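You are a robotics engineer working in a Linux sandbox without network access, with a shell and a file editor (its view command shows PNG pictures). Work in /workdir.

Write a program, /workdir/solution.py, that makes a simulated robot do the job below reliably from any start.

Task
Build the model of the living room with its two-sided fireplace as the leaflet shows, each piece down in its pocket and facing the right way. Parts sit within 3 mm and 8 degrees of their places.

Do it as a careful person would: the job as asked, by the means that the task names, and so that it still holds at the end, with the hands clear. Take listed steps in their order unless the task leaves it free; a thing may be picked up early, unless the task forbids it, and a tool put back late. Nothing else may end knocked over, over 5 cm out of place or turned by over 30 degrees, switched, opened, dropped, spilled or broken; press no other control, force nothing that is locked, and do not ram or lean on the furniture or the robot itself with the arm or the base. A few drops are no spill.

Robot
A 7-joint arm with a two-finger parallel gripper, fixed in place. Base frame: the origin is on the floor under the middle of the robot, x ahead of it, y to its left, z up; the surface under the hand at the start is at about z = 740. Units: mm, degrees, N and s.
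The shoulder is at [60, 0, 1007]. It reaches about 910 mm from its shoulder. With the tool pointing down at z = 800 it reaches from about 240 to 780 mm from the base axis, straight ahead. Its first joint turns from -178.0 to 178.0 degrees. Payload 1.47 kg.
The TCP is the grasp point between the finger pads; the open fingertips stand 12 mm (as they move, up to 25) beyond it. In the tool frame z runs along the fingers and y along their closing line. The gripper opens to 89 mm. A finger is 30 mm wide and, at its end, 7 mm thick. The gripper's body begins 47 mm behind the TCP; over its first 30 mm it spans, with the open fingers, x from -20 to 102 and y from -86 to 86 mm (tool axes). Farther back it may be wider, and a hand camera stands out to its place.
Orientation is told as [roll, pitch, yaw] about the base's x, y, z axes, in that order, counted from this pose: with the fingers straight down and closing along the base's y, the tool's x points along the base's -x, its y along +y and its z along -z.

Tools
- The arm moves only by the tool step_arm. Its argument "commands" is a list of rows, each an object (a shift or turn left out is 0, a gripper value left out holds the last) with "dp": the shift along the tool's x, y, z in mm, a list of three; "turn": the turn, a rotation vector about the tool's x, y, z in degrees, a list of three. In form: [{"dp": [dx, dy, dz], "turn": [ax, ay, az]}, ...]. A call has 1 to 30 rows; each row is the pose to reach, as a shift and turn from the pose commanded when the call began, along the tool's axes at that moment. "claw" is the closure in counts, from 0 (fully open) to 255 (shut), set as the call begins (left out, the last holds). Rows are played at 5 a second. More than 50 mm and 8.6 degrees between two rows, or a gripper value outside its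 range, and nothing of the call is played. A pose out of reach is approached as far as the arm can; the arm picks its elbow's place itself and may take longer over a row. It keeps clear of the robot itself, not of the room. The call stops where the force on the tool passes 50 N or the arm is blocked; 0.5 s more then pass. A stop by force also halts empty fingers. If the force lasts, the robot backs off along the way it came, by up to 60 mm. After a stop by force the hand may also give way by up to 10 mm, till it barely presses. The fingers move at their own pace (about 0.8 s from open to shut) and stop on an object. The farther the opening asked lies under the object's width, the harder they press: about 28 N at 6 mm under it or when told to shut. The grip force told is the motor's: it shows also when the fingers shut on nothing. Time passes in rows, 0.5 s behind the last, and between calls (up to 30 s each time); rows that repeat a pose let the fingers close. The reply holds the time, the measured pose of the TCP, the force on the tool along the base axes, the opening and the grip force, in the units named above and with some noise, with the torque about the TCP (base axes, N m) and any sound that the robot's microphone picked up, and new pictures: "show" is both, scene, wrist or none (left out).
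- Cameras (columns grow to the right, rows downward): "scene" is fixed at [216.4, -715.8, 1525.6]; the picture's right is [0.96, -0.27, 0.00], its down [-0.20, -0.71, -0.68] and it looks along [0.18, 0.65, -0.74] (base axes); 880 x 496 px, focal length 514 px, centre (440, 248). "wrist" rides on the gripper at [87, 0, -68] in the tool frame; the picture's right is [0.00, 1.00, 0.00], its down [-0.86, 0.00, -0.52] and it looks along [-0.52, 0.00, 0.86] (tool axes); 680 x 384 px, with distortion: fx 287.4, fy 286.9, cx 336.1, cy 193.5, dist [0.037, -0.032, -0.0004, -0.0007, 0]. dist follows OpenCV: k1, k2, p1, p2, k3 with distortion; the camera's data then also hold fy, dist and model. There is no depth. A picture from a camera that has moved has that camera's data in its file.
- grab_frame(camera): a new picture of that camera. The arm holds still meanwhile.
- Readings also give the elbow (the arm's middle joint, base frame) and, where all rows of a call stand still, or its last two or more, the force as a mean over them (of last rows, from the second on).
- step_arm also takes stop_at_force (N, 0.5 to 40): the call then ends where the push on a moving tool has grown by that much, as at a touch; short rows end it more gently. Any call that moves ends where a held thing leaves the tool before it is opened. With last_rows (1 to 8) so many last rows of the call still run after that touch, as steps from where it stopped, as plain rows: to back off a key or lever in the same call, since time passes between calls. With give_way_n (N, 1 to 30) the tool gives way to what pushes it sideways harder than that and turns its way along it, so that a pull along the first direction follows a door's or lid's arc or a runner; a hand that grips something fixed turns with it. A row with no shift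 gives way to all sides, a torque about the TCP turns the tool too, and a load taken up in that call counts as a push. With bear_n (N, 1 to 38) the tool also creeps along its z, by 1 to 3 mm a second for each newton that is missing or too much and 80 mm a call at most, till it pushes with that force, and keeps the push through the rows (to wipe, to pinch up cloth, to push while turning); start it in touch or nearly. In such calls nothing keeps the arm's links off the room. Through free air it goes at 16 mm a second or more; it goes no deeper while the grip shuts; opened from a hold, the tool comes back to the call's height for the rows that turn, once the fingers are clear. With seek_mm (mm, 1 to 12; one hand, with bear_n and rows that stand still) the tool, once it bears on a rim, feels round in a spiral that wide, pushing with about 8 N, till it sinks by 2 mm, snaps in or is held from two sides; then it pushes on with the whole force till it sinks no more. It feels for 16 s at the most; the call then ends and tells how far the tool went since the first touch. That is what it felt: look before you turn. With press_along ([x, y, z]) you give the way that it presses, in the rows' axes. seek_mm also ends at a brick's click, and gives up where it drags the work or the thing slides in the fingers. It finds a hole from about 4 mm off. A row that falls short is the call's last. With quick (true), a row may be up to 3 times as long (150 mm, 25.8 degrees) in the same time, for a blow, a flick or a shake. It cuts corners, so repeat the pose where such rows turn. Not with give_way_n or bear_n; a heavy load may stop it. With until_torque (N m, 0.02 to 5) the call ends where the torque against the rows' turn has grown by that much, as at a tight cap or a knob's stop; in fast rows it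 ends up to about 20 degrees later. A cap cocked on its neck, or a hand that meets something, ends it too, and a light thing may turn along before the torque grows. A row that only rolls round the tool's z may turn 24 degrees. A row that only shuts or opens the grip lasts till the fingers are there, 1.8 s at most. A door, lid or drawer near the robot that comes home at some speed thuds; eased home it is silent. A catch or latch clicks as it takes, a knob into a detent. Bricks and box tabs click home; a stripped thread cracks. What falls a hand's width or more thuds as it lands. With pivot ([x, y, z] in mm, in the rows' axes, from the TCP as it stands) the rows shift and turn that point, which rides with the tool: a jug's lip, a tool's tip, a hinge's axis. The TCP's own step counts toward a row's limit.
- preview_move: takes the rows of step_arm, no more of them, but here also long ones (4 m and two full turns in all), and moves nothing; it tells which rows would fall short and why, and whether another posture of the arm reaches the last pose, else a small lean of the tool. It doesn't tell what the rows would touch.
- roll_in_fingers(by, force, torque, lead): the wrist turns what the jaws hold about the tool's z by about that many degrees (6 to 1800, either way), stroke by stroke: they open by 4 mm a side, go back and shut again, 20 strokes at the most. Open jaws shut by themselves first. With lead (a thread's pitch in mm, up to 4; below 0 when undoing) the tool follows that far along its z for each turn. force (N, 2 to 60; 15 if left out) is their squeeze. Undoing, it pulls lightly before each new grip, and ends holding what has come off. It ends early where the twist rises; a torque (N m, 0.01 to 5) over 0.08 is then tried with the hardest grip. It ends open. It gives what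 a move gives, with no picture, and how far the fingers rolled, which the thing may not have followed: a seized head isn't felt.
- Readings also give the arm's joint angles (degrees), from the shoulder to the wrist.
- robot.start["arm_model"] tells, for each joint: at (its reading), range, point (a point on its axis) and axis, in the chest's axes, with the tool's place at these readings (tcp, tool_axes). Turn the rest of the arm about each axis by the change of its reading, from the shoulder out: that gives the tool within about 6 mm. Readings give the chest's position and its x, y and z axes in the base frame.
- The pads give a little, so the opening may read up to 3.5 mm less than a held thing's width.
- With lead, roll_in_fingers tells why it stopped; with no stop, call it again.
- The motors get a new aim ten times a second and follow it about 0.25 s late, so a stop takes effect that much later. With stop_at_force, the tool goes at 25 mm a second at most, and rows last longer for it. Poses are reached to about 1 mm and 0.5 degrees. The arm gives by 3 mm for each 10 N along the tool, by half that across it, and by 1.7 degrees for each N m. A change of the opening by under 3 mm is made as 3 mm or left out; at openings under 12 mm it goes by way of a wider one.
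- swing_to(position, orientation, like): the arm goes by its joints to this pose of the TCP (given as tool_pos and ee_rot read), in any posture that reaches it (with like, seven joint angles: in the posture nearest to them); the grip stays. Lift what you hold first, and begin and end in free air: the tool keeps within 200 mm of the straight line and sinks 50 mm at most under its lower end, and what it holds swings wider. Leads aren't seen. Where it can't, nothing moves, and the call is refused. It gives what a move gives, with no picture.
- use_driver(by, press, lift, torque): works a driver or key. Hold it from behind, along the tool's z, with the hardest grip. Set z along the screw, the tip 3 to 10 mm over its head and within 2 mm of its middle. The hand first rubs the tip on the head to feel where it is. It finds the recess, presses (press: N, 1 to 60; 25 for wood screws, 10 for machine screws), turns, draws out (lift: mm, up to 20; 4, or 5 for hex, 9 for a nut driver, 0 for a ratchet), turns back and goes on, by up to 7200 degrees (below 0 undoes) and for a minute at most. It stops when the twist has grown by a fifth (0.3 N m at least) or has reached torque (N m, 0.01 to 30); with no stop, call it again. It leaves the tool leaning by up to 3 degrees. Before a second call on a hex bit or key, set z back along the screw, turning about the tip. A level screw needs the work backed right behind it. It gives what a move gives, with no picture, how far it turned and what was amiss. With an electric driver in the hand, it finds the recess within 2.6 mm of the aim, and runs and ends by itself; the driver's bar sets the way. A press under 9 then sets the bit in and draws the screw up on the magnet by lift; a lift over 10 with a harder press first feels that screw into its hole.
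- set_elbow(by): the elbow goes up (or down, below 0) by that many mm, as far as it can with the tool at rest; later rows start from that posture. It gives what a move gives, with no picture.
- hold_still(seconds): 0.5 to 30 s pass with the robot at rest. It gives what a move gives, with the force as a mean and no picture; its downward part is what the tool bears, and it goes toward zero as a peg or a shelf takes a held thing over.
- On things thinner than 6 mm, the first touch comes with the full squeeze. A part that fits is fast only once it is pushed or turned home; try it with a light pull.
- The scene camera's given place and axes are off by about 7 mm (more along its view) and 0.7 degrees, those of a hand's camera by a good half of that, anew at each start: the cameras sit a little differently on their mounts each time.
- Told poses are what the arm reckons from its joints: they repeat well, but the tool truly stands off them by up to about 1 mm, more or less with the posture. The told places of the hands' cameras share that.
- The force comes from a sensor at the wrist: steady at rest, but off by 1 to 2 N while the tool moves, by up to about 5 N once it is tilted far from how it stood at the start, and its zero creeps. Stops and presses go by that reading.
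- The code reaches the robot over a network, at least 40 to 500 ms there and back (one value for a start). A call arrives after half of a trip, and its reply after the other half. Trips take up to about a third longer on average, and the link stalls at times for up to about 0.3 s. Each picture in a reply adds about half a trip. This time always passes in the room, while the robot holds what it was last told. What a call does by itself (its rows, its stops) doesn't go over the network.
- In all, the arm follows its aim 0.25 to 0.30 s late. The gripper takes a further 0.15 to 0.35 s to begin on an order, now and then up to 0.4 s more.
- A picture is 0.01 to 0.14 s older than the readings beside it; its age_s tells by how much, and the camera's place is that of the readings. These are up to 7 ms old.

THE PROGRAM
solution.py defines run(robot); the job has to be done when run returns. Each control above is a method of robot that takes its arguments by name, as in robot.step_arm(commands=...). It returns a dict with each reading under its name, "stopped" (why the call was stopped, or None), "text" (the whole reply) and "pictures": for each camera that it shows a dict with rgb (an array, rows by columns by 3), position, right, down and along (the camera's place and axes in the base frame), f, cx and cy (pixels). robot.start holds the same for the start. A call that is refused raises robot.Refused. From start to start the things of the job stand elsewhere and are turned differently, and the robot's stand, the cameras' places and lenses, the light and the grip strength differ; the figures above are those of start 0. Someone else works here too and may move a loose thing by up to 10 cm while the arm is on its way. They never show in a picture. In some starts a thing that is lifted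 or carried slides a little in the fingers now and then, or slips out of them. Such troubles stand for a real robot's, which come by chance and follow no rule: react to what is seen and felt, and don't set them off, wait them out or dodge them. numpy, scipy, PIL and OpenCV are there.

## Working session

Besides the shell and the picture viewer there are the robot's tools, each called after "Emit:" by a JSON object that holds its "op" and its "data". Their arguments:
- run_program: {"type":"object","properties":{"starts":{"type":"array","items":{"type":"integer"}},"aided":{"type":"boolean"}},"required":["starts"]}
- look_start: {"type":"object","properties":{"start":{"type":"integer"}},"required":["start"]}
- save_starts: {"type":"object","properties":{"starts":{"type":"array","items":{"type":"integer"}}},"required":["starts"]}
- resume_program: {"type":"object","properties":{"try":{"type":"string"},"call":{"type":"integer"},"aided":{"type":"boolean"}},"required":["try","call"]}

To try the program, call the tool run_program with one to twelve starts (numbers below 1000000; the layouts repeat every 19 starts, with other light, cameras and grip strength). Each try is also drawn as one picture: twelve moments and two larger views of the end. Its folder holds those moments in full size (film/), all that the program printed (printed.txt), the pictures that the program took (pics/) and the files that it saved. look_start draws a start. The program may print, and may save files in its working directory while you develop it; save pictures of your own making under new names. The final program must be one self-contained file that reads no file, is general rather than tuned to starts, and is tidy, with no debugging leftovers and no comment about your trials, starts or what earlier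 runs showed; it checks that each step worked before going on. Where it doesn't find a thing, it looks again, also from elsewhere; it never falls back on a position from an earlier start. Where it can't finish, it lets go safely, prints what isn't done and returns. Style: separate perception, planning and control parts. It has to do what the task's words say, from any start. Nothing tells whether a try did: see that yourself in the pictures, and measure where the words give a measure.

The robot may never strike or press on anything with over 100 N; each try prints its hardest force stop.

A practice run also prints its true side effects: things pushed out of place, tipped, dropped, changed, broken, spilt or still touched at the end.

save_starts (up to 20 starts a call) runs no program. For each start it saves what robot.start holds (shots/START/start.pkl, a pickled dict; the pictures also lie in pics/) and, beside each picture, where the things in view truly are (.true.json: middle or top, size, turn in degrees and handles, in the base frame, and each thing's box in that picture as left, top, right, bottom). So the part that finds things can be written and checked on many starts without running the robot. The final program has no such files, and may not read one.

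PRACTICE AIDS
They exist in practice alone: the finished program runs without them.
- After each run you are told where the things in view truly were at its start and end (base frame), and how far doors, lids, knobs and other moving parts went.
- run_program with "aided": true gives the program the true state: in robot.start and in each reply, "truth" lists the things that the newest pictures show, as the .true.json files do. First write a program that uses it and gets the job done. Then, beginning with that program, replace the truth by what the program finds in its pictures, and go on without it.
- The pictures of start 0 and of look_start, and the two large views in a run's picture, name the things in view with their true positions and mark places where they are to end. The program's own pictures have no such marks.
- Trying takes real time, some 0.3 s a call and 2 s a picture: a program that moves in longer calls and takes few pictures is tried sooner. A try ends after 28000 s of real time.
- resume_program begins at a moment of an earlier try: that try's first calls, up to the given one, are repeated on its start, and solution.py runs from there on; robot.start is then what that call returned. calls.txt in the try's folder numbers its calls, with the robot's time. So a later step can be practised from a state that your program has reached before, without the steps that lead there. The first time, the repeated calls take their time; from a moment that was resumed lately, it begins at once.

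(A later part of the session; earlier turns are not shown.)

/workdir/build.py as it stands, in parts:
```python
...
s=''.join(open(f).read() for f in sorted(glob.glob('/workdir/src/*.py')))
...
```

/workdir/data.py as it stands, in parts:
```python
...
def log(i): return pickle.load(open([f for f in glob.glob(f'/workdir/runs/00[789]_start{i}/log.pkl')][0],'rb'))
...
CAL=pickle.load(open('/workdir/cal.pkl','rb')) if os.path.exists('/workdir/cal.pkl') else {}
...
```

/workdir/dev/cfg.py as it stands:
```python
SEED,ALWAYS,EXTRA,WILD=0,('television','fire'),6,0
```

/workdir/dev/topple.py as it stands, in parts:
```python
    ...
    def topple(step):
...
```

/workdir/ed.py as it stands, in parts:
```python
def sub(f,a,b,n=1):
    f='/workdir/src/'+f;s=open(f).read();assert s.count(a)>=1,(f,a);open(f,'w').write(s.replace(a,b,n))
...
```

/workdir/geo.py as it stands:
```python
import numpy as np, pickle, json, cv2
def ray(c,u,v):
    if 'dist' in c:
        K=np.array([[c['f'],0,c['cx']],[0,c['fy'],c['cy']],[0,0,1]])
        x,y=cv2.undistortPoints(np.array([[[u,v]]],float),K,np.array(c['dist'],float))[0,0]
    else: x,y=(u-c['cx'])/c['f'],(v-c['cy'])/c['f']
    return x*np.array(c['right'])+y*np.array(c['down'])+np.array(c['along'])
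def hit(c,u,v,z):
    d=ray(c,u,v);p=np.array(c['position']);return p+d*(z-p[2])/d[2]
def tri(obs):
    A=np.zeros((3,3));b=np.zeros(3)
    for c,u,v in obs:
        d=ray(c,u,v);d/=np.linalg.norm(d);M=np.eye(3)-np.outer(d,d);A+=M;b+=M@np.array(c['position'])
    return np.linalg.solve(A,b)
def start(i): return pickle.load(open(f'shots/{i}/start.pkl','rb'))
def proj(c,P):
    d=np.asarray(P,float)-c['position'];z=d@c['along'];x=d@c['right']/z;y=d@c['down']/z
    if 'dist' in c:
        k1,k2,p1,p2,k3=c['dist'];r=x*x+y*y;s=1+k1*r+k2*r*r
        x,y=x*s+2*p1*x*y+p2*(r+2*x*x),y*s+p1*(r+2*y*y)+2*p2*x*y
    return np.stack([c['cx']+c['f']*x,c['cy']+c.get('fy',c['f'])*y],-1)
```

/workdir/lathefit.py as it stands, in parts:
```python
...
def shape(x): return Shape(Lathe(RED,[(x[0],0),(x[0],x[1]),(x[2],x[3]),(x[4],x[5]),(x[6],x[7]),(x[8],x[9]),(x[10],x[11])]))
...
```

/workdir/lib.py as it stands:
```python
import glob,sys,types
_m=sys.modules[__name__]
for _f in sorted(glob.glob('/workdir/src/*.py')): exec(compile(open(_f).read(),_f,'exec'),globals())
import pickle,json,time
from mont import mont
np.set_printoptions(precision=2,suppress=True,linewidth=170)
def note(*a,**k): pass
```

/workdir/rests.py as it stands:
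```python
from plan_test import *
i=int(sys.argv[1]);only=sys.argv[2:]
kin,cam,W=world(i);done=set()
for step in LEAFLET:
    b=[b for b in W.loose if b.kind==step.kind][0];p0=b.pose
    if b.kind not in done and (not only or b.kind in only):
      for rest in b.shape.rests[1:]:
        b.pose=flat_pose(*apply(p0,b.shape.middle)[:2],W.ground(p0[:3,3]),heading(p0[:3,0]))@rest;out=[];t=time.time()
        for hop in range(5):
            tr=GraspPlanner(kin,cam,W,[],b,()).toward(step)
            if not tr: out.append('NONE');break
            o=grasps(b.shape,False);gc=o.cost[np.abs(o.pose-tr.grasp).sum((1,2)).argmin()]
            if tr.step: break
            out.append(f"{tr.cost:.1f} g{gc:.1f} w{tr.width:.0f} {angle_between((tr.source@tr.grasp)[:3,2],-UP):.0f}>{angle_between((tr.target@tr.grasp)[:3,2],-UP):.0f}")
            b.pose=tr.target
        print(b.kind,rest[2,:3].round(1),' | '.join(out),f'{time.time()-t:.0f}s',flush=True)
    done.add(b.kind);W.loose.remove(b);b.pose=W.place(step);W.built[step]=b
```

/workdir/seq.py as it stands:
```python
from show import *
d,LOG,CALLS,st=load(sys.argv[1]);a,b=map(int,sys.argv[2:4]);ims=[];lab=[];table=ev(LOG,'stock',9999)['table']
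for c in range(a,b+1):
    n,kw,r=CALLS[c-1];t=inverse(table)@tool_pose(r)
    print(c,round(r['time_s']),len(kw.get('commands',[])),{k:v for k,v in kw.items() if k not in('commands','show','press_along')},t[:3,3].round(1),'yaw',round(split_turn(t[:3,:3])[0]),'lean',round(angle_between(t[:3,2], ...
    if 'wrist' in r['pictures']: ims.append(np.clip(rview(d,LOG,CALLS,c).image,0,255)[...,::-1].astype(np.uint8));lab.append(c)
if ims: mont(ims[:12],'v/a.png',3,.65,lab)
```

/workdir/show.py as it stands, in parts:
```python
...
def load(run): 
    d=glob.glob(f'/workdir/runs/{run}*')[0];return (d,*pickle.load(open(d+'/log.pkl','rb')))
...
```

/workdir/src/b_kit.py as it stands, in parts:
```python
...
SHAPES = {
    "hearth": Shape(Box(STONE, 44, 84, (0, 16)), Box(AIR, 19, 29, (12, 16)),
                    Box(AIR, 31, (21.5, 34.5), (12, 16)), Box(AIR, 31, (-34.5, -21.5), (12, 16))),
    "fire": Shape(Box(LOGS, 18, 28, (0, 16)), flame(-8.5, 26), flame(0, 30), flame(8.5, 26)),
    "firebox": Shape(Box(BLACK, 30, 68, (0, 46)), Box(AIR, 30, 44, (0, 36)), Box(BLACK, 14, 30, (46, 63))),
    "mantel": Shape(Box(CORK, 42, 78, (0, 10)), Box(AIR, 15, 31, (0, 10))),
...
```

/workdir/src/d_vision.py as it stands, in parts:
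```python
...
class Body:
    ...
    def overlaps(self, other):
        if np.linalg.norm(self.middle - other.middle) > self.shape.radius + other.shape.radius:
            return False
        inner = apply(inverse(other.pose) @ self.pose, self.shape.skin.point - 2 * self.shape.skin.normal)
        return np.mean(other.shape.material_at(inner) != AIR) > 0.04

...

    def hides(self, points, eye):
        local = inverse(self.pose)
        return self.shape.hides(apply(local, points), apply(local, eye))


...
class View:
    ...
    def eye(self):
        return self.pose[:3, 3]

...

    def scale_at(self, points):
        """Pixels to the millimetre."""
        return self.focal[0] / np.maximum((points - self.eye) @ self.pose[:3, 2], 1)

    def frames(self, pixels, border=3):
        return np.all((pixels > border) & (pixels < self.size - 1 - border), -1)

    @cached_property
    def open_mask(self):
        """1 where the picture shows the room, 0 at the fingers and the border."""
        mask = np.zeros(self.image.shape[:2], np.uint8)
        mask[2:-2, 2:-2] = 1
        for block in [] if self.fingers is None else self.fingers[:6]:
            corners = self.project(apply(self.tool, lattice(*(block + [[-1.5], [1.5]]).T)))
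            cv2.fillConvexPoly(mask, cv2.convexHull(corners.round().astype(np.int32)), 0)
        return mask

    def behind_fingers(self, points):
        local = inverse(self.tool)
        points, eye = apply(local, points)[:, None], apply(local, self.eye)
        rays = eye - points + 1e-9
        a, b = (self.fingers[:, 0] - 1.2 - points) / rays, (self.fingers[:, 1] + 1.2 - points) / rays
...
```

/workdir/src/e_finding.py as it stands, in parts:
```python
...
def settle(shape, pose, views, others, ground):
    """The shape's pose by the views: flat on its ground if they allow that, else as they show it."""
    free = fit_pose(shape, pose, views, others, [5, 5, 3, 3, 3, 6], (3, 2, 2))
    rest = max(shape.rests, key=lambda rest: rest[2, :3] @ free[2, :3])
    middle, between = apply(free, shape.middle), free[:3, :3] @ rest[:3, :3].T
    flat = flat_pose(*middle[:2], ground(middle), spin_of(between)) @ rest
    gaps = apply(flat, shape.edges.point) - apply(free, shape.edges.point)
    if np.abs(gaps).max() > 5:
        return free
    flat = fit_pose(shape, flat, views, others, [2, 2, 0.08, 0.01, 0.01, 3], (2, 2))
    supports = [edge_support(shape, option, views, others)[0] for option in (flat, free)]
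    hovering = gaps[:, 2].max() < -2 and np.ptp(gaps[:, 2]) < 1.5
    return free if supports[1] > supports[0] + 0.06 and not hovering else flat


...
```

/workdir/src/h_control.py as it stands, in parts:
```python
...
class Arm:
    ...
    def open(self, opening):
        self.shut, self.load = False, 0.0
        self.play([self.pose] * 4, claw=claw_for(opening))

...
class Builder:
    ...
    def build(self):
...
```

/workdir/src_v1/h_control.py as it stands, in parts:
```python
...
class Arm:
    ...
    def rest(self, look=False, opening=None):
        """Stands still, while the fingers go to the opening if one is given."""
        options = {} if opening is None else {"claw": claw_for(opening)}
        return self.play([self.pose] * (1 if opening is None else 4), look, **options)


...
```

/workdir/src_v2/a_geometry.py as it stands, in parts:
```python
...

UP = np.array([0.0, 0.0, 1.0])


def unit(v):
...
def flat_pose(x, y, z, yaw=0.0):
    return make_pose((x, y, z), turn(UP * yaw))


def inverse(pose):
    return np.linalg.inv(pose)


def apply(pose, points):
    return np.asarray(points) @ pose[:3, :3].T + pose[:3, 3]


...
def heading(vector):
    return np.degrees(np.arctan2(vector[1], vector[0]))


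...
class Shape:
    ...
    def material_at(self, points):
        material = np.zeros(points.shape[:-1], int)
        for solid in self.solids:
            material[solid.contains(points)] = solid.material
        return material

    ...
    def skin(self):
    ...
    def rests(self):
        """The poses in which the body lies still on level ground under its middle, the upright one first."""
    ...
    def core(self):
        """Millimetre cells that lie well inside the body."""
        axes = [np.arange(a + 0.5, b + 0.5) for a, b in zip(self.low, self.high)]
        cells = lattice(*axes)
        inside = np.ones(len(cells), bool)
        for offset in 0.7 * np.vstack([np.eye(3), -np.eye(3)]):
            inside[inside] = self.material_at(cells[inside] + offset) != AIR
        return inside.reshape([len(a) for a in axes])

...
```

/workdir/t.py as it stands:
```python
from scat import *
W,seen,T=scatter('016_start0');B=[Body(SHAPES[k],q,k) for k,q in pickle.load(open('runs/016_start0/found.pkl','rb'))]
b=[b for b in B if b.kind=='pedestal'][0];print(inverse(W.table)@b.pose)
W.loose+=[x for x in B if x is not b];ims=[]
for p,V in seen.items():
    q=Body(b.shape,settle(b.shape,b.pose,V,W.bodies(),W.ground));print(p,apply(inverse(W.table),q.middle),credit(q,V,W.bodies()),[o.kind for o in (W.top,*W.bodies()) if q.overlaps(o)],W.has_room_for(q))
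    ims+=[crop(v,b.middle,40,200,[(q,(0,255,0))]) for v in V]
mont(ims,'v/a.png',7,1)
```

```bash
cd /workdir && export OMP_NUM_THREADS=1 OPENBLAS_NUM_THREADS=1; cat > t2.py <<'E'
from ed import *
sub('e_finding.py','''    hovering = gaps[:, 2].max() < -2 and np.ptp(gaps[:, 2]) < 1.5
    return free if supports[1] > supports[0] + 0.06 and not hovering else flat''','''    level = gaps[:, 2].min() < 2.5 and np.ptp(gaps[:, 2]) < 1.5
    return free if supports[1] > supports[0] + 0.06 and not level else flat''')
sub('d_vision.py','''        inner = apply(inverse(other.pose) @ self.pose, self.shape.skin.point - 2 * self.shape.skin.normal)
        return np.mean(other.shape.material_at(inner) != AIR) > 0.04''','''        return np.mean(other.shape.material_at(apply(inverse(other.pose) @ self.pose, self.shape.pith)) != AIR) > 0.04''')
sub('a_geometry.py','''    def hides(self, points, eye):''','''    @cached_property
    def pith(self):
        """Points all round the body, well under its skin."""
        points = self.skin.point - 2.2 * self.skin.normal
        return points[np.all(self.material_at(points[:, None] + 2 * SIX_WAYS) != AIR, 1)]

    def hides(self, points, eye):''')
sub('a_geometry.py','0.7 * np.vstack([np.eye(3), -np.eye(3)])','0.7 * SIX_WAYS')
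sub('a_geometry.py','UP = np.array([0.0, 0.0, 1.0])\n','UP = np.array([0.0, 0.0, 1.0])\nSIX_WAYS = np.vstack([np.eye(3), -np.eye(3)])\n')
E
python3 t2.py; python3 t.py; python3 -c "
from lib import *
print({k:(len(s.pith),s.skin.count) for k,s in SHAPES.items()})"; python3 det.py 13 2;  python3 build.py dev/log.py dev/topple.py dev/cfg.py
```

```text
[[ -0.88   0.48  -0.   296.86]
 [  0.48   0.88   0.   -83.6 ]
 [  0.    -0.    -1.    45.  ]
 [  0.     0.     0.     1.  ]]
(-250, -20) [297.79 -83.33  25.  ] 0.36106399072887535 [] True
(250, -20) [296.73 -83.68  24.9 ] 0.6274021098704562 [] True
(0, -10) [296.86 -83.6   25.  ] 0.38542946625562097 [] True
{'hearth': (870, 1340), 'fire': (187, 355), 'firebox': (966, 1516), 'mantel': (542, 978), 'chimney': (1103, 1507), 'corner': (814, 1176), 'seat': (710, 1044), 'coffee table': (672, 1152), 'media unit': (921, 1379), 'television': (484, 812), 'armchair': (776, 1204), 'ottoman': (296, 343), 'pedestal': (450, 684), 'vase': (174, 226), 'window': (1993, 2603), 'lamp': (350, 530), 'plant': (488, 540)}
13 missing [] 26 s; best rejected None
   fire U 0.57 0.53 s0.64 tilt 0.0 
   window U 0.68 0.68 s0.83 tilt 0.0 
   firebox U 0.57 0.55 s0.59 tilt 0.0 
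2 missing [] 23 s; best rejected (np.float64(0.24), 'chimney')
   window U 0.75 0.74 s0.89 tilt 0.0 
   vase U 0.69 0.69 s0.85 tilt 5.3 [ 1.7 -1.3  0.8 -3.4 -4.   0. ]
MB 446
```

Emit:
{"op": "run_program", "data": {"starts": [0,4,5,7]}}

```text
start 0: the program ran to its end; ended at 625 s after 170 calls; force stops 0; side effects: model seat is still touched; picture: runs/020_start0/film.png
truly, at the start (base frame, mm): model hearth middle [452.0, 311.0, 753.0], turned 2.0 degrees; model log fire middle [369.0, 361.0, 760.0], turned -86.0 degrees; model firebox middle [500.0, -229.0, 776.0], turned -2.0 degrees; model mantel middle [420.0, -233.0, 750.0], turned 2.0 degrees; model chimney middle [578.0, -357.0, 768.0], turned 4.0 degrees; model sofa corner middle [291.0, 436.0, 766.0], turned -87.0 degrees; model sofa seat middle [289.0, 361.0, 766.0], turned -93.0 degrees; model sofa seat middle [358.0, 289.0, 766.0], turned 134.0 degrees; model coffee table middle [423.0, 443.0, 757.0], turned -174.0 degrees; model media unit middle [511.0, 392.0, 758.0], turned -97.0 degrees; model television middle [475.0, -365.0, 767.0], turned 125.0 degrees; model ottoman middle [292.0, 286.0, 758.0], turned -90.0 degrees; model ottoman middle [325.0, -336.0, 758.0], turned -115.0 degrees; model armchair middle [369.0, 436.0, 771.0], turned -85.0 degrees; model armchair middle [409.0, -321.0, 771.0], turned -83.0 degrees; model pedestal table middle [405.0, -429.0, 760.0], turned -32.0 degrees
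truly, at the end (base frame, mm): model hearth middle [453.0, 6.0, 763.0], turned -87.0 degrees; model log fire middle [454.0, 5.0, 782.0], turned -87.0 degrees; model firebox middle [453.0, 6.0, 798.0], turned 93.0 degrees; model mantel middle [454.0, 6.0, 818.0], turned 93.0 degrees; model chimney middle [453.0, 7.0, 846.0], turned 93.0 degrees; model sofa corner middle [352.0, 164.0, 776.0], turned -87.0 degrees; model sofa seat middle [289.0, 360.0, 777.0], turned -93.0 degrees; model sofa seat middle [358.0, 289.0, 766.0], turned 134.0 degrees; model coffee table middle [423.0, 443.0, 757.0], turned -174.0 degrees; model media unit middle [511.0, 392.0, 758.0], turned -97.0 degrees; model television middle [475.0, -365.0, 767.0], turned 125.0 degrees; model ottoman middle [292.0, 286.0, 758.0], turned -90.0 degrees; model ottoman middle [325.0, -336.0, 758.0], turned -115.0 degrees; model armchair middle [369.0, 436.0, 771.0], turned -85.0 degrees; model armchair middle [409.0, -321.0, 771.0], turned -83.0 degrees; model pedestal table middle [405.0, -429.0, 760.0], turned -32.0 degrees
.py", line 2199, in build
    self.advance(steps[0])
    ~~~~~~~~~~~~^^^^^^^^^^
  File "solution.py", line 2259, in topple
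    arm.follow(path+[shifted(hover,-8*UP)]); arm.open(FULL_OPENING); arm.follow(glide(arm.pose,arm.pose@make_pose([0,0,-60]))); arm.follow([shifted(arm.pose,40*UP)])
               ~~~~^~~~~~~~~~~~~~~~~~~~~~~
TypeError: unsupported operand type(s) for +: 'NoneType' and 'list'

start 4: the program ran to its end; ended at 2334 s after 524 calls; force stops 0; side effects: none; picture: runs/020_start4/film.png
truly, at the start (base frame, mm): model hearth middle [206.0, 608.0, 753.0], turned 48.0 degrees; model log fire middle [87.0, 577.0, 760.0], turned 8.0 degrees; model firebox middle [604.0, 206.0, 776.0], turned -48.0 degrees; model mantel middle [531.0, 181.0, 750.0], turned 47.0 degrees; model chimney middle [731.0, 203.0, 768.0], turned 49.0 degrees; model sofa corner middle [5.0, 579.0, 766.0], turned -41.0 degrees; model sofa seat middle [58.0, 526.0, 766.0], turned -47.0 degrees; model sofa seat middle [167.0, 532.0, 766.0], turned -48.0 degrees; model coffee table middle [109.0, 701.0, 757.0], turned -134.0 degrees; model media unit middle [-41.0, 621.0, 753.0], turned 45.0 degrees; model television middle [569.0, 262.0, 767.0], turned 136.0 degrees; model ottoman middle [113.0, 508.0, 758.0], turned -138.0 degrees; model ottoman middle [495.0, 115.0, 758.0], turned -118.0 degrees; model armchair middle [59.0, 635.0, 771.0], turned -39.0 degrees; model armchair middle [569.0, 47.0, 771.0], turned 169.0 degrees; model pedestal table middle [629.0, 0.0, 760.0], turned 134.0 degrees
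truly, at the end (base frame, mm): model hearth middle [396.0, 380.0, 763.0], turned 136.0 degrees; model log fire middle [397.0, 380.0, 782.0], turned -44.0 degrees; model firebox middle [396.0, 380.0, 798.0], turned -44.0 degrees; model mantel middle [396.0, 380.0, 818.0], turned 136.0 degrees; model chimney middle [396.0, 380.0, 846.0], turned -44.0 degrees; model sofa corner middle [214.0, 426.0, 776.0], turned -44.0 degrees; model sofa seat middle [247.0, 460.0, 776.0], turned -134.0 degrees; model sofa seat middle [249.0, 393.0, 776.0], turned -44.0 degrees; model coffee table middle [109.0, 701.0, 757.0], turned -134.0 degrees; model media unit middle [525.0, 344.0, 773.0], turned -94.0 degrees; model television middle [569.0, 262.0, 767.0], turned 136.0 degrees; model ottoman middle [113.0, 508.0, 758.0], turned -138.0 degrees; model ottoman middle [495.0, 115.0, 758.0], turned -118.0 degrees; model armchair middle [59.0, 635.0, 771.0], turned -39.0 degrees; model armchair middle [569.0, 47.0, 771.0], turned 169.0 degrees; model pedestal table middle [629.0, 0.0, 760.0], turned 134.0 degrees
chimney: the piece slipped in the fingers or out of them; looking again
topple media unit the piece slipped in the fingers or out of them
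Traceback (most recent call last):
  File "solution.py", line 2265, in run
    try: B.build();print('built')
         ~~~~~~~^^
  File "solution.py", line 2197, in build
    raise Setback(f"the {steps[0].kind} could not be brought to its place")
<run_path>.Setback: the media unit could not be brought to its place

start 5: the program ran to its end; ended at 381 s after 169 calls; force stops 0; side effects: none; picture: runs/020_start5/film.png
truly, at the start (base frame, mm): model hearth middle [308.0, 490.0, 753.0], turned 46.0 degrees; model log fire middle [215.0, 469.0, 760.0], turned -42.0 degrees; model firebox middle [661.0, 41.0, 776.0], turned -51.0 degrees; model mantel middle [582.0, 26.0, 750.0], turned 41.0 degrees; model chimney middle [783.0, 29.0, 768.0], turned 43.0 degrees; model sofa corner middle [107.0, 467.0, 766.0], turned -43.0 degrees; model sofa seat middle [174.0, 399.0, 766.0], turned -122.0 degrees; model sofa seat middle [267.0, 416.0, 766.0], turned -50.0 degrees; model coffee table middle [228.0, 547.0, 757.0], turned 63.0 degrees; model media unit middle [296.0, 611.0, 758.0], turned -44.0 degrees; model television middle [733.0, 91.0, 767.0], turned 130.0 degrees; model ottoman middle [212.0, 360.0, 758.0], turned -46.0 degrees; model ottoman middle [730.0, -8.0, 758.0], turned 41.0 degrees; model armchair middle [162.0, 522.0, 771.0], turned -41.0 degrees; model armchair middle [525.0, -32.0, 771.0], turned 128.0 degrees; model pedestal table middle [756.0, -83.0, 760.0], turned 75.0 degrees
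truly, at the end (base frame, mm): model hearth middle [480.0, 244.0, 763.0], turned 130.0 degrees; model log fire middle [129.0, 657.0, 749.0], turned -6.0 degrees; model firebox middle [661.0, 41.0, 776.0], turned -51.0 degrees; model mantel middle [582.0, 26.0, 750.0], turned 41.0 degrees; model chimney middle [783.0, 29.0, 768.0], turned 43.0 degrees; model sofa corner middle [107.0, 467.0, 766.0], turned -43.0 degrees; model sofa seat middle [174.0, 399.0, 766.0], turned -122.0 degrees; model sofa seat middle [267.0, 416.0, 766.0], turned -50.0 degrees; model coffee table middle [228.0, 547.0, 757.0], turned 63.0 degrees; model media unit middle [296.0, 611.0, 758.0], turned -44.0 degrees; model television middle [733.0, 91.0, 767.0], turned 130.0 degrees; model ottoman middle [212.0, 360.0, 758.0], turned -46.0 degrees; model ottoman middle [730.0, -8.0, 758.0], turned 41.0 degrees; model armchair middle [162.0, 522.0, 771.0], turned -41.0 degrees; model armchair middle [525.0, -32.0, 771.0], turned 128.0 degrees; model pedestal table middle [756.0, -83.0, 760.0], turned 75.0 degrees
A look failed: the camera could not be brought round the place
A look failed: the camera could not be brought round the place
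A look failed: the camera could not be brought round the place
A look failed: the camera could not be brought round the place
A look failed: the camera could not be brought round the place
A look failed: the camera could not be brought round the place
A look failed: the camera could not be brought round the place
A look failed: the camera could not be brought round the place
A look failed: the camera could not be brought round the place
A look failed: the camera could not be brought round the place
A look failed: the camera could not be brought round the place
A look failed: the camera could not be brought round the place
A look failed: the camera could not be brought round the place
A look failed: the camera could not be brought round the place
Traceback (most recent call last):
  File "solution.py", line 2265, in run
    try: B.build();print('built')
         ~~~~~~~^^
  File "solution.py", line 2197, in build
    raise Setback(f"the {steps[0].kind} could not be brought to its place")
<run_path>.Setback: the fire could not be brought to its place

start 7: the program ran to its end; ended at 2040 s after 577 calls; force stops 0; side effects: none; picture: runs/020_start7/film.png
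truly, at the start (base frame, mm): model hearth middle [127.0, 595.0, 753.0], turned 53.0 degrees; model log fire middle [52.0, 556.0, 760.0], turned 90.0 degrees; model firebox middle [564.0, 262.0, 776.0], turned 76.0 degrees; model mantel middle [508.0, 188.0, 750.0], turned 52.0 degrees; model chimney middle [705.0, 228.0, 768.0], turned 54.0 degrees; model sofa corner middle [-71.0, 548.0, 766.0], turned -36.0 degrees; model sofa seat middle [-13.0, 500.0, 766.0], turned -42.0 degrees; model sofa seat middle [94.0, 516.0, 766.0], turned -43.0 degrees; model coffee table middle [37.0, 667.0, 757.0], turned 47.0 degrees; model media unit middle [101.0, 714.0, 758.0], turned -37.0 degrees; model television middle [678.0, 167.0, 767.0], turned 74.0 degrees; model ottoman middle [46.0, 454.0, 758.0], turned -39.0 degrees; model ottoman middle [474.0, 119.0, 758.0], turned -69.0 degrees; model armchair middle [-22.0, 609.0, 771.0], turned -34.0 degrees; model armchair middle [561.0, 45.0, 771.0], turned 45.0 degrees; model pedestal table middle [575.0, 134.0, 765.0], turned -39.0 degrees
truly, at the end (base frame, mm): model hearth middle [338.0, 385.0, 763.0], turned -39.0 degrees; model log fire middle [337.0, 385.0, 782.0], turned 142.0 degrees; model firebox middle [338.0, 384.0, 798.0], turned 141.0 degrees; model mantel middle [338.0, 385.0, 818.0], turned 141.0 degrees; model chimney middle [338.0, 384.0, 846.0], turned 142.0 degrees; model sofa corner middle [151.0, 414.0, 776.0], turned -39.0 degrees; model sofa seat middle [189.0, 385.0, 776.0], turned -39.0 degrees; model sofa seat middle [182.0, 451.0, 776.0], turned -129.0 degrees; model coffee table middle [258.0, 433.0, 767.0], turned 141.0 degrees; model media unit middle [303.0, 538.0, 768.0], turned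 -39.0 degrees; model television middle [303.0, 538.0, 799.0], turned -39.0 degrees; model ottoman middle [408.0, 382.0, 768.0], turned -156.0 degrees; model ottoman middle [331.0, 287.0, 768.0], turned 103.0 degrees; model armchair middle [375.0, 252.0, 781.0], turned 52.0 degrees; model armchair middle [452.0, 347.0, 781.0], turned 52.0 degrees; model pedestal table middle [409.0, 303.0, 775.0], turned -98.0 degrees
armchair: the fingers met something; looking again
built
```

```bash
cd /workdir; export OMP_NUM_THREADS=1 OPENBLAS_NUM_THREADS=1; for r in runs/020_*; do cp -r $r/pics keep/$(basename $r); done; python3 brief.py 020_start0 020_start4 020_start5 020_start7 | cut -c1-420 | uniq | head -70
```

```text
== 020_start0 170
[26 hearth] 
  50 SETBACK TOPPLED fire FOUND(fire 0.65 tilt0 [-327.  -16.   20.]) [57 fire] [69 firebox] 
  95 SETBACK TOPPLED mantel FOUND(mantel 0.84 tilt0 [258.  13.  10.]) [102 mantel] [118 chimney] 
  142 SETBACK TOPPLED corner FOUND(corner 0.78 tilt0 [272.  -4.  26.]) [149 corner]
== 020_start4 524

  39 SETBACK TOPPLED hearth FOUND(hearth 0.74 tilt0 [515.  22.   8.]) [48 hearth] 
  72 SETBACK TOPPLED fire FOUND(fire 0.57 tilt0 [523.  25.  15.]) [79 fire] 
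  104 SETBACK TOPPLED firebox FOUND(firebox 0.55 tilt0 [520.  42.  31.]) [111 firebox] [129 mantel] [144 chimney] 
  152 SETBACK chimney: the piece slipped in the fingers or out of them FOUND(chimney 0.78 tilt0 [389. 111.  28.]) [159 chimney] [173 corner] [186 seat] [196 seat] LEFT(208 4.9) 
  223 SETBACK TOPPLED media unit MISSING ['media unit'] MISSING ['media unit'] MISSING ['media unit'] 
  251 SETBACK no transfer media unit MISSING ['media unit'] MISSING ['media unit'] 
  272 SETBACK no transfer media unit MISSING ['media unit'] MISSING ['media unit'] 
  293 SETBACK no transfer media unit MISSING ['media unit'] MISSING ['media unit'] 
  314 SETBACK no transfer media unit MISSING ['media unit'] MISSING ['media unit'] 
  335 SETBACK no transfer media unit MISSING ['media unit'] MISSING ['media unit'] 
  356 SETBACK no transfer media unit MISSING ['media unit'] MISSING ['media unit'] 
  377 SETBACK no transfer media unit MISSING ['media unit'] MISSING ['media unit'] 
  398 SETBACK no transfer media unit MISSING ['media unit'] MISSING ['media unit'] 
  419 SETBACK no transfer media unit MISSING ['media unit'] MISSING ['media unit'] 
  440 SETBACK no transfer media unit MISSING ['media unit'] MISSING ['media unit'] 
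  461 SETBACK no transfer media unit MISSING ['media unit'] MISSING ['media unit'] 
  482 SETBACK no transfer media unit MISSING ['media unit'] MISSING ['media unit'] 
  503 SETBACK no transfer media unit MISSING ['media unit'] MISSING ['media unit']
== 020_start5 169

  38 SETBACK TOPPLED hearth FOUND(hearth 0.82 tilt0 [-520.    6.    8.]) [45 hearth] 
  71 SETBACK TOPPLED fire 
  78 SETBACK no transfer fire 
  85 SETBACK no transfer fire 
  92 SETBACK no transfer fire 
  99 SETBACK no transfer fire 
  106 SETBACK no transfer fire 
  113 SETBACK no transfer fire 
  120 SETBACK no transfer fire 
  127 SETBACK no transfer fire 
  134 SETBACK no transfer fire 
  141 SETBACK no transfer fire 
  148 SETBACK no transfer fire 
  155 SETBACK no transfer fire 
  162 SETBACK no transfer fire
== 020_start7 577

  37 SETBACK TOPPLED hearth FOUND(hearth 0.81 tilt0 [-531.  -52.    8.]) [44 hearth] 
  76 SETBACK TOPPLED fire FOUND(fire 0.72 tilt0 [-514.  -40.   15.]) [84 fire] [99 firebox] [115 mantel] [130 chimney] [142 corner] 
  164 SETBACK TOPPLED seat FOUND(seat 0.81 tilt0 [-276.  -25.   26.]) [173 seat] [184 seat] [197 media u] [208 coffee ] 
  233 SETBACK TOPPLED television FOUND(television 0.58 tilt97 [-245.    6.   11.]) [240 televis>park] [251 televis>park lean52] [264 televis lean30] [279 armchai] [290 armchai] SIGHT(291 0.24) 
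  295 SETBACK armchair: the fingers met something FOUND(armchair 0.73 tilt0 [-391.  -48.   31.]) [302 armchai] [314 ottoman] [326 ottoman] 
  350 SETBACK TOPPLED pedestal FOUND(pedestal 0.66 tilt78 [-316.  -72.   22.]) [357 pedesta>park lean33] [368 pedesta] 
  389 SETBACK TOPPLED vase UNSEATED?(398 seat n7 a559 s0.15 f0.25 r5.8 [-0.1  1.6  4.8  1.7  1.2  0. ]) FOUND(seat 0.76 tilt44 [-126.  -46.   44.]) FOUND(vase 0.75 tilt90 [-318.  -63.   16.]) [398 seat>park] [410 seat] [427 vase>park lean60] [443 vase] 
  468 SETBACK TOPPLED window FOUND(window 0.78 tilt90 [-334.  -88.   18.]) [476 window>park lean30] [490 window>park lean30] [503 window] 
  529 SETBACK TOPPLED lamp FOUND(lamp 0.78 tilt90 [363. -25.  18.]) [536 lamp>park lean60] [548 lamp] [560 plant]
```

```bash
cd /workdir && export OMP_NUM_THREADS=1 OPENBLAS_NUM_THREADS=1; python3 seq.py 020_start5 64 80 | cut -c1-330; python3 - <<'E'
from show import *
d,LOG,CALLS,st=load('020_start5')
for c in range(66,80): print(c,CALLS[c-1][0],CALLS[c-1][2]['joint angles'])
print(CALLS[71][2]['text'])
E
```

```text
64 266 15 {'stop_at_force': 4} [-317.   -58.1   40.9] yaw -81 lean 0 w 28.0 F [0.0, 0.1, 0.3]  []
65 268 6 {'stop_at_force': 3} [-318.   -59.7   36.9] yaw -81 lean 0 w 28.0 F [0.3, 0.4, 0.5]  []
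66 270 4 {'claw': 255} [-318.1  -59.6   37.1] yaw -81 lean 0 w 18.0 F [0.4, 0.4, 0.6]  []
67 272 6 {'stop_at_force': 8} [-318.3  -59.8   49.3] yaw -81 lean 0 w 18.0 F [0.6, -0.1, -0.2]  []
68 278 20 {} [-538.3  -14.3   38.8] yaw -141 lean 53 w 18.0 F [0.2, 0.3, 0.1]  []
69 281 4 {'claw': 0} [-538.1  -14.2   38.7] yaw -141 lean 53 w 88.8 F [0.2, 0.5, 0.2]  []
70 282 3 {} [-571.2  -48.3   74.7] yaw -141 lean 53 w 88.8 F [0.4, 0.1, -0.1]  []
71 283 2 {} [-571.9  -48.1  114.7] yaw -141 lean 53 w 88.8 F [0.2, 0.6, 0.2]  []
72 284 22 {'claw': 0} [-571.9  -48.1  114.5] yaw -141 lean 53 w 88.8 F [0.0, 0.7, 0.4] stopped in row 1: the arm was blocked (arm near the robot's body); the commanded pose is now the measured one []
73 286 16 {'claw': 0} [-571.8  -47.9  115. ] yaw -141 lean 53 w 88.8 F [0.7, 0.4, 1.1] stopped in row 1: the arm was blocked (arm near the robot's body); the commanded pose is now the measured one []
74 287 14 {'claw': 0} [-571.7  -48.1  114.4] yaw -141 lean 53 w 88.8 F [0.2, 0.3, 0.9] stopped in row 1: the arm was blocked (arm near the robot's body); the commanded pose is now the measured one []
75 288 18 {'claw': 0} [-571.7  -48.1  114.2] yaw -141 lean 53 w 88.8 F [-0.1, 0.3, 0.6] stopped in row 1: the arm was blocked (arm near the robot's body); the commanded pose is now the measured one []
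76 289 24 {'claw': 0} [-571.7  -48.1  114.2] yaw -141 lean 53 w 88.8 F [-0.1, 0.7, 0.6] stopped in row 1: the arm was blocked (arm near the robot's body); the commanded pose is now the measured one []
77 290 26 {'claw': 0} [-571.7  -48.1  113.9] yaw -141 lean 53 w 88.8 F [0.3, 0.1, 0.3] stopped in row 1: the arm was blocked (arm near the robot's body); the commanded pose is now the measured one []
78 291 27 {'claw': 0} [-571.7  -48.1  114. ] yaw -141 lean 53 w 88.8 F [0.4, 0.1, 0.2] stopped in row 1: the arm was blocked (arm near the robot's body); the commanded pose is now the measured one []
79 292 20 {'claw': 0} [-571.7  -48.1  113.9] yaw -141 lean 53 w 88.8 F [0.4, 0.4, 0.1] stopped in row 1: the arm was blocked (arm near the robot's body); the commanded pose is now the measured one []
80 293 17 {'claw': 0} [-571.7  -48.2  113.7] yaw -141 lean 53 w 88.8 F [0.7, 0.4, 0.4] stopped in row 1: the arm was blocked (arm near the robot's body); the commanded pose is now the measured one []
66 step_arm [93.7, 23.2, -21.9, 123.3, 14.1, 35.6, 13.5]
67 step_arm [94.1, 21.6, -22.5, 123.2, 12.9, 37.2, 14.3]
68 step_arm [109.3, 70.0, -16.3, 51.4, -36.1, 79.4, 125.8]
69 step_arm [109.3, 70.0, -16.3, 51.4, -36.1, 79.4, 125.8]
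70 step_arm [109.3, 72.4, -8.7, 39.8, -40.9, 90.2, 124.5]
71 step_arm [109.7, 69.0, -9.1, 39.8, -40.9, 92.5, 122.1]
72 step_arm [109.7, 69.0, -9.1, 39.8, -40.9, 92.5, 122.1]
73 step_arm [109.7, 69.0, -9.2, 39.8, -40.9, 92.5, 122.1]
74 step_arm [109.7, 69.1, -9.3, 39.8, -40.8, 92.5, 122.1]
75 step_arm [109.7, 69.0, -9.3, 39.9, -40.7, 92.5, 122.1]
76 step_arm [109.7, 69.0, -9.4, 39.9, -40.7, 92.4, 122.1]
77 step_arm [109.7, 69.0, -9.4, 40.0, -40.7, 92.4, 122.1]
78 step_arm [109.7, 69.0, -9.4, 40.0, -40.7, 92.4, 122.1]
79 step_arm [109.8, 69.0, -9.4, 40.0, -40.7, 92.4, 122.1]
time_s: 284.5
tool_pos: [59.6, 669.8, 854.6]
ee_rot: [-9.1, 52.8, 164.4]
force: [0.0, 0.7, 0.4]
ft_torque: [-0.07, 0.05, -0.09]
gripper_width: 88.8
grip_force: 0.0
joint angles: [109.7, 69.0, -9.1, 39.8, -40.9, 92.5, 122.1]
elbow: [-30.0, 278.0, 1062.8]
joints allow a turn about the tool's z of: [0.0, -300.0]
chest position: [-0.1, 0.1, 1007.1]
chest axes: [[1.0, 0.0, 0.0], [0.0, 1.0, 0.0], [0.0, 0.0, 1.0]]
stops so far: 1
stopped in row 1: the arm was blocked (arm near the robot's body); the commanded pose is now the measured one
```

View /workdir/v/a.png

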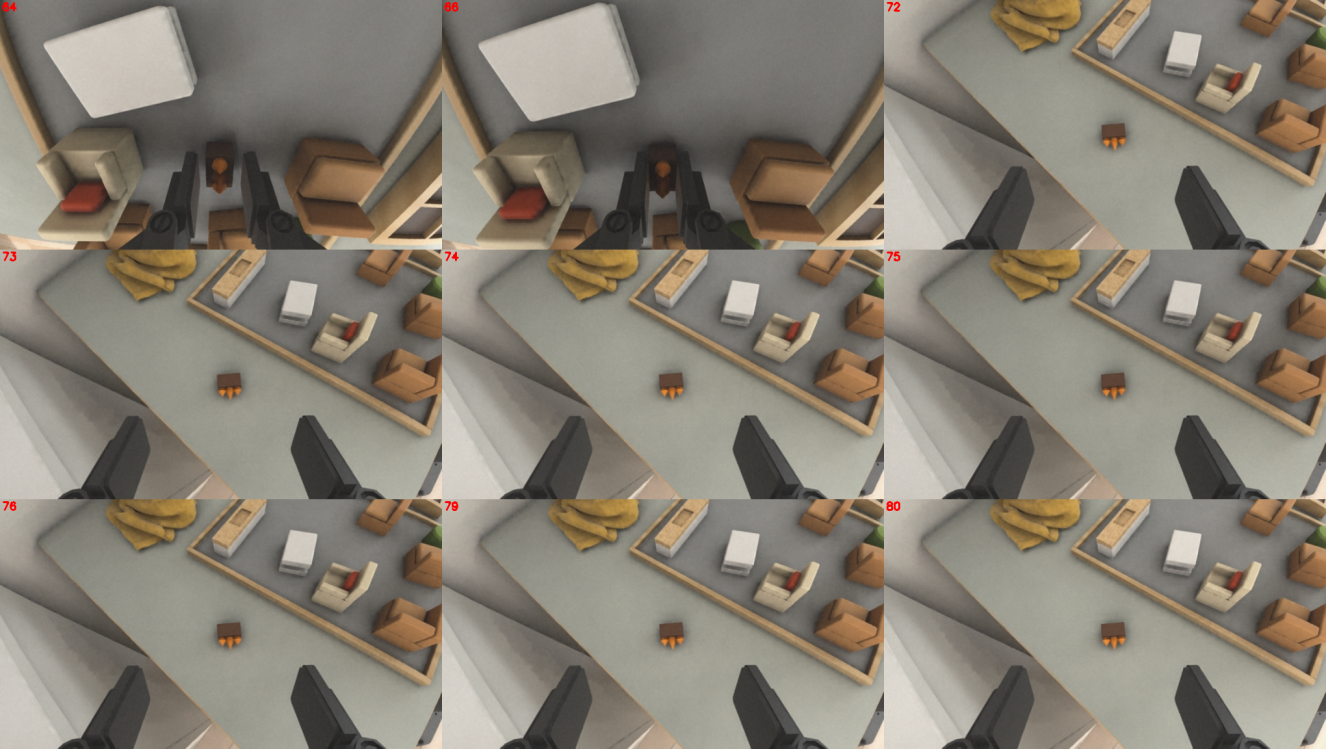

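View /workdir/runs/020_start5/film.png

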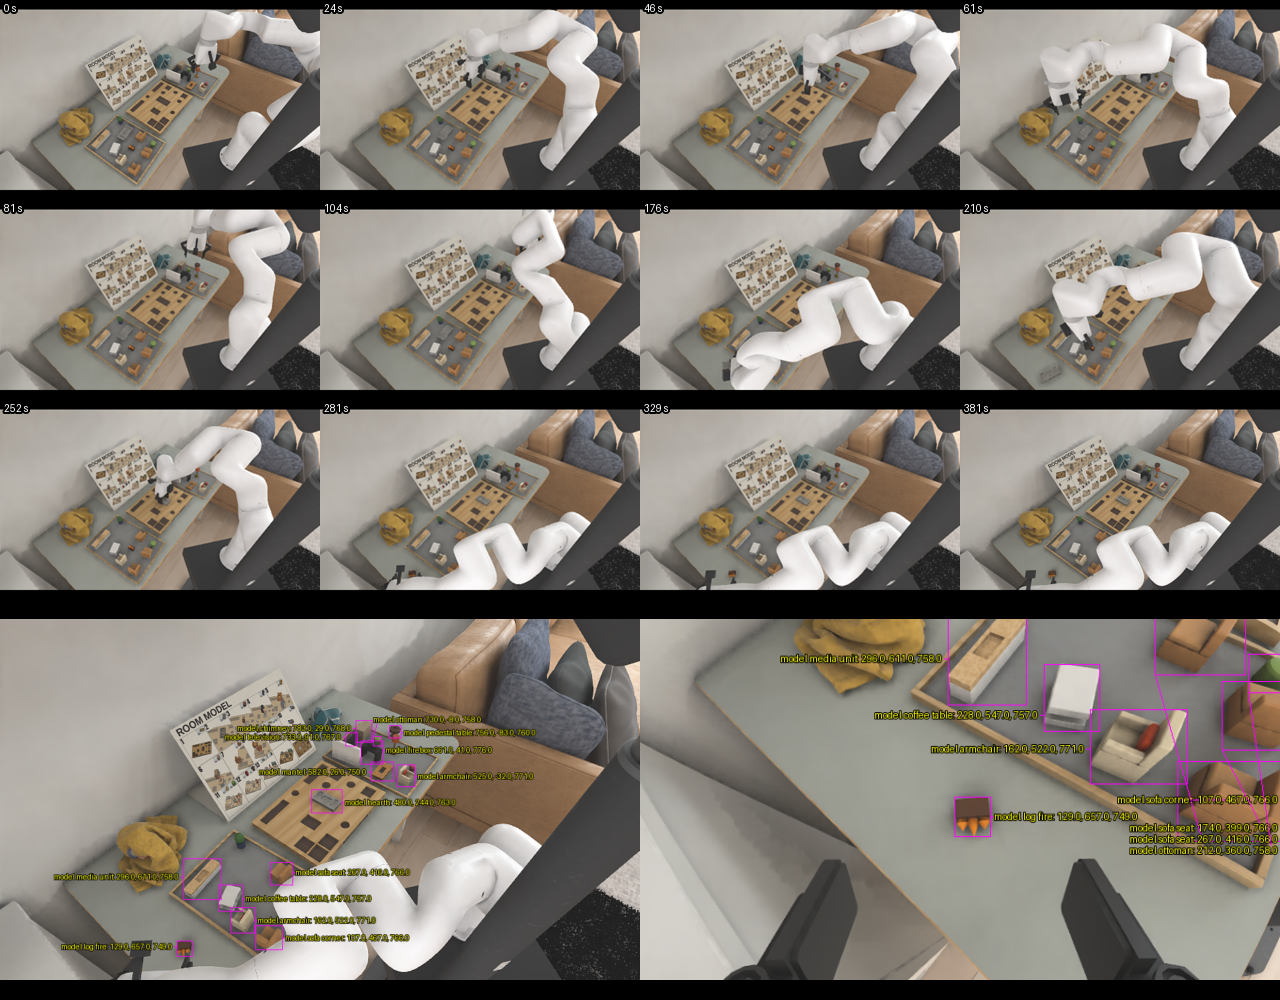

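```bash
cd /workdir && export OMP_NUM_THREADS=1 OPENBLAS_NUM_THREADS=1; cat > t.py <<'E'
from data import *
import geo
for i in range(19):
    st=geo.start(i);m,p=CAL[i];table=flat_pose(*p[:2,3],p[2,3]-20,heading(p[:3,0]))
    c=np.array(st['pictures']['scene']['position'])
    print(i,'plate',p[:2,3].round(),round(heading(p[:3,0])),'scene',c.round(),'in table',apply(inverse(table),c).round(),'shoulder in table',apply(inverse(table),[60,0,1007]).round())
import show
for d in sorted(glob.glob('runs/01[4-9]*')+glob.glob('runs/02*')):
    if not os.path.exists(d+'/log.pkl'): continue
    L,C,s=pickle.load(open(d+'/log.pkl','rb'));J=np.array([c[2]['joint angles'] for c in C]);E=np.array([c[2]['elbow'] for c in C]);T=np.array([c[2]['tool_pos'] for c in C])
    print(d,'blocked',sum('blocked' in (c[2]['stopped'] or '') for c in C),'min elbow x',E[E[:,0].argmin()],'min tool x',T[T[:,0].argmin()])
E
python3 t.py
```

```text
0 plate [452.  31.] -87 scene [ 216. -716. 1526.] in table [ 732. -279.  786.] shoulder in table [   8. -394.  267.]
1 plate [434. 358.] -45 scene [ 495. -431. 1489.] in table [ 603. -512.  749.] shoulder in table [ -10. -518.  267.]
2 plate [381. 382.] -44 scene [-706.  783. 1583.] in table [-1061.  -467.   843.] shoulder in table [  34. -498.  267.]
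3 plate [471. 392.] -40 scene [-577.  558. 1636.] in table [-906. -552.  897.] shoulder in table [ -59. -565.  267.]
4 plate [378. 397.] -44 scene [-552.  410. 1880.] in table [-680. -635. 1140.] shoulder in table [  46. -506.  267.]
5 plate [464. 263.] -50 scene [-217.  425. 1555.] in table [-562. -417.  816.] shoulder in table [ -59. -478.  267.]
6 plate [358. 410.] -41 scene [-477.  297. 1515.] in table [-559. -630.  776.] shoulder in table [  41. -505.  268.]
7 plate [317. 401.] -39 scene [-437.  619. 1486.] in table [-724. -303.  746.] shoulder in table [  51. -473.  267.]
8 plate [ 444. -138.] -95 scene [-311. -757. 1897.] in table [ 685. -696. 1156.] shoulder in table [-103. -395.  266.]
9 plate [395. 311.] -45 scene [-764.  484. 1624.] in table [-937. -704.  884.] shoulder in table [ -14. -457.  267.]
10 plate [354. 359.] -48 scene [-466.  372. 1514.] in table [-558. -602.  774.] shoulder in table [  70. -459.  267.]
11 plate [470.  -2.] -87 scene [  33.  533. 1639.] in table [-557. -410.  899.] shoulder in table [ -23. -409.  267.]
12 plate [452.  26.] -92 scene [ 198.  798. 1391.] in table [-764. -278.  652.] shoulder in table [  38. -391.  268.]
13 plate [389. 421.] -41 scene [-507.  451. 1893.] in table [-700. -559. 1152.] shoulder in table [  24. -534.  266.]
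14 plate [458. -93.] -95 scene [ 105.  667. 1456.] in table [-729. -412.  716.] shoulder in table [ -61. -404.  267.]
15 plate [453. 297.] -47 scene [ 521. -564. 1500.] in table [ 673. -543.  762.] shoulder in table [ -54. -489.  268.]
16 plate [444.  25.] -83 scene [ 123. -761. 1392.] in table [ 744. -410.  652.] shoulder in table [ -19. -385.  267.]
17 plate [ 472. -100.] -86 scene [  18. -642. 1674.] in table [ 511. -488.  934.] shoulder in table [-127. -405.  267.]
18 plate [495. 247.] -50 scene [ 732. -470. 1581.] in table [ 702. -279.  841.] shoulder in table [ -90. -492.  267.]
runs/014_start2 blocked 0 min elbow x [  47.8  236.  1187.9] min tool x [  5.5 561.6 841.2]
runs/014_start4 blocked 0 min elbow x [  -2.1  214.  1204.2] min tool x [100.1 622.1 992.8]
runs/014_start5 blocked 0 min elbow x [ -40.    81.2 1276. ] min tool x [105.  467.9 793.2]
runs/014_start6 blocked 0 min elbow x [  27.   218.1 1207.1] min tool x [-36.1 574.9 840.4]
runs/014_start7 blocked 0 min elbow x [  -7.   236.  1174.9] min tool x [-71.3 547.6 842.1]
runs/014_start8 blocked 0 min elbow x [ -79.9  -16.  1269. ] min tool x [ 329.1 -506.   970.6]
runs/015_start2 blocked 0 min elbow x [ -21.    34.9 1291.1] min tool x [-108.5  623.9  803. ]
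runs/015_start3 blocked 0 min elbow x [ -31.1  253.8 1133.1] min tool x [-36.5 592.7 782.3]
runs/015_start6 blocked 0 min elbow x [ -16.  256. 1138.] min tool x [-134.9  606.5  791. ]
runs/015_start8 blocked 0 min elbow x [-186.1 -120.2 1123. ] min tool x [300.  125.2 936.6]
runs/016_start0 blocked 0 min elbow x [-112.  -211.1 1128.1] min tool x [289.1 359.8 840.7]
runs/016_start5 blocked 0 min elbow x [ -47.2   88.1 1270. ] min tool x [105.2 465.5 783.8]
runs/016_start9 blocked 0 min elbow x [  24.2  -65.  1295. ] min tool x [ 19.  500.  780.7]
runs/018_start2 blocked 0 min elbow x [ -11.    12.  1296.1] min tool x [  6.1 563.7 785.1]
runs/018_start22 blocked 0 min elbow x [  -3.1  262.  1133. ] min tool x [ 70.7 544.9 841.6]
runs/018_start36 blocked 0 min elbow x [ -85.   -40.2 1264.1] min tool x [314.4 285.4 839.2]
runs/018_start8 blocked 0 min elbow x [-111.1   18.2 1250. ] min tool x [ 256.8 -505.9  854.3]
runs/020_start0 blocked 0 min elbow x [-167.  -180.1 1077.1] min tool x [289.2 360.1 785.5]
runs/020_start4 blocked 0 min elbow x [ -71.2   46.9 1270. ] min tool x [-41.7 619.7 838.3]
runs/020_start5 blocked 98 min elbow x [ -31.   277.9 1063.2] min tool x [ 59.6 669.8 854.8]
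runs/020_start7 blocked 0 min elbow x [ -35.9   89.  1274. ] min tool x [-145.6  621.1  902.5]
```

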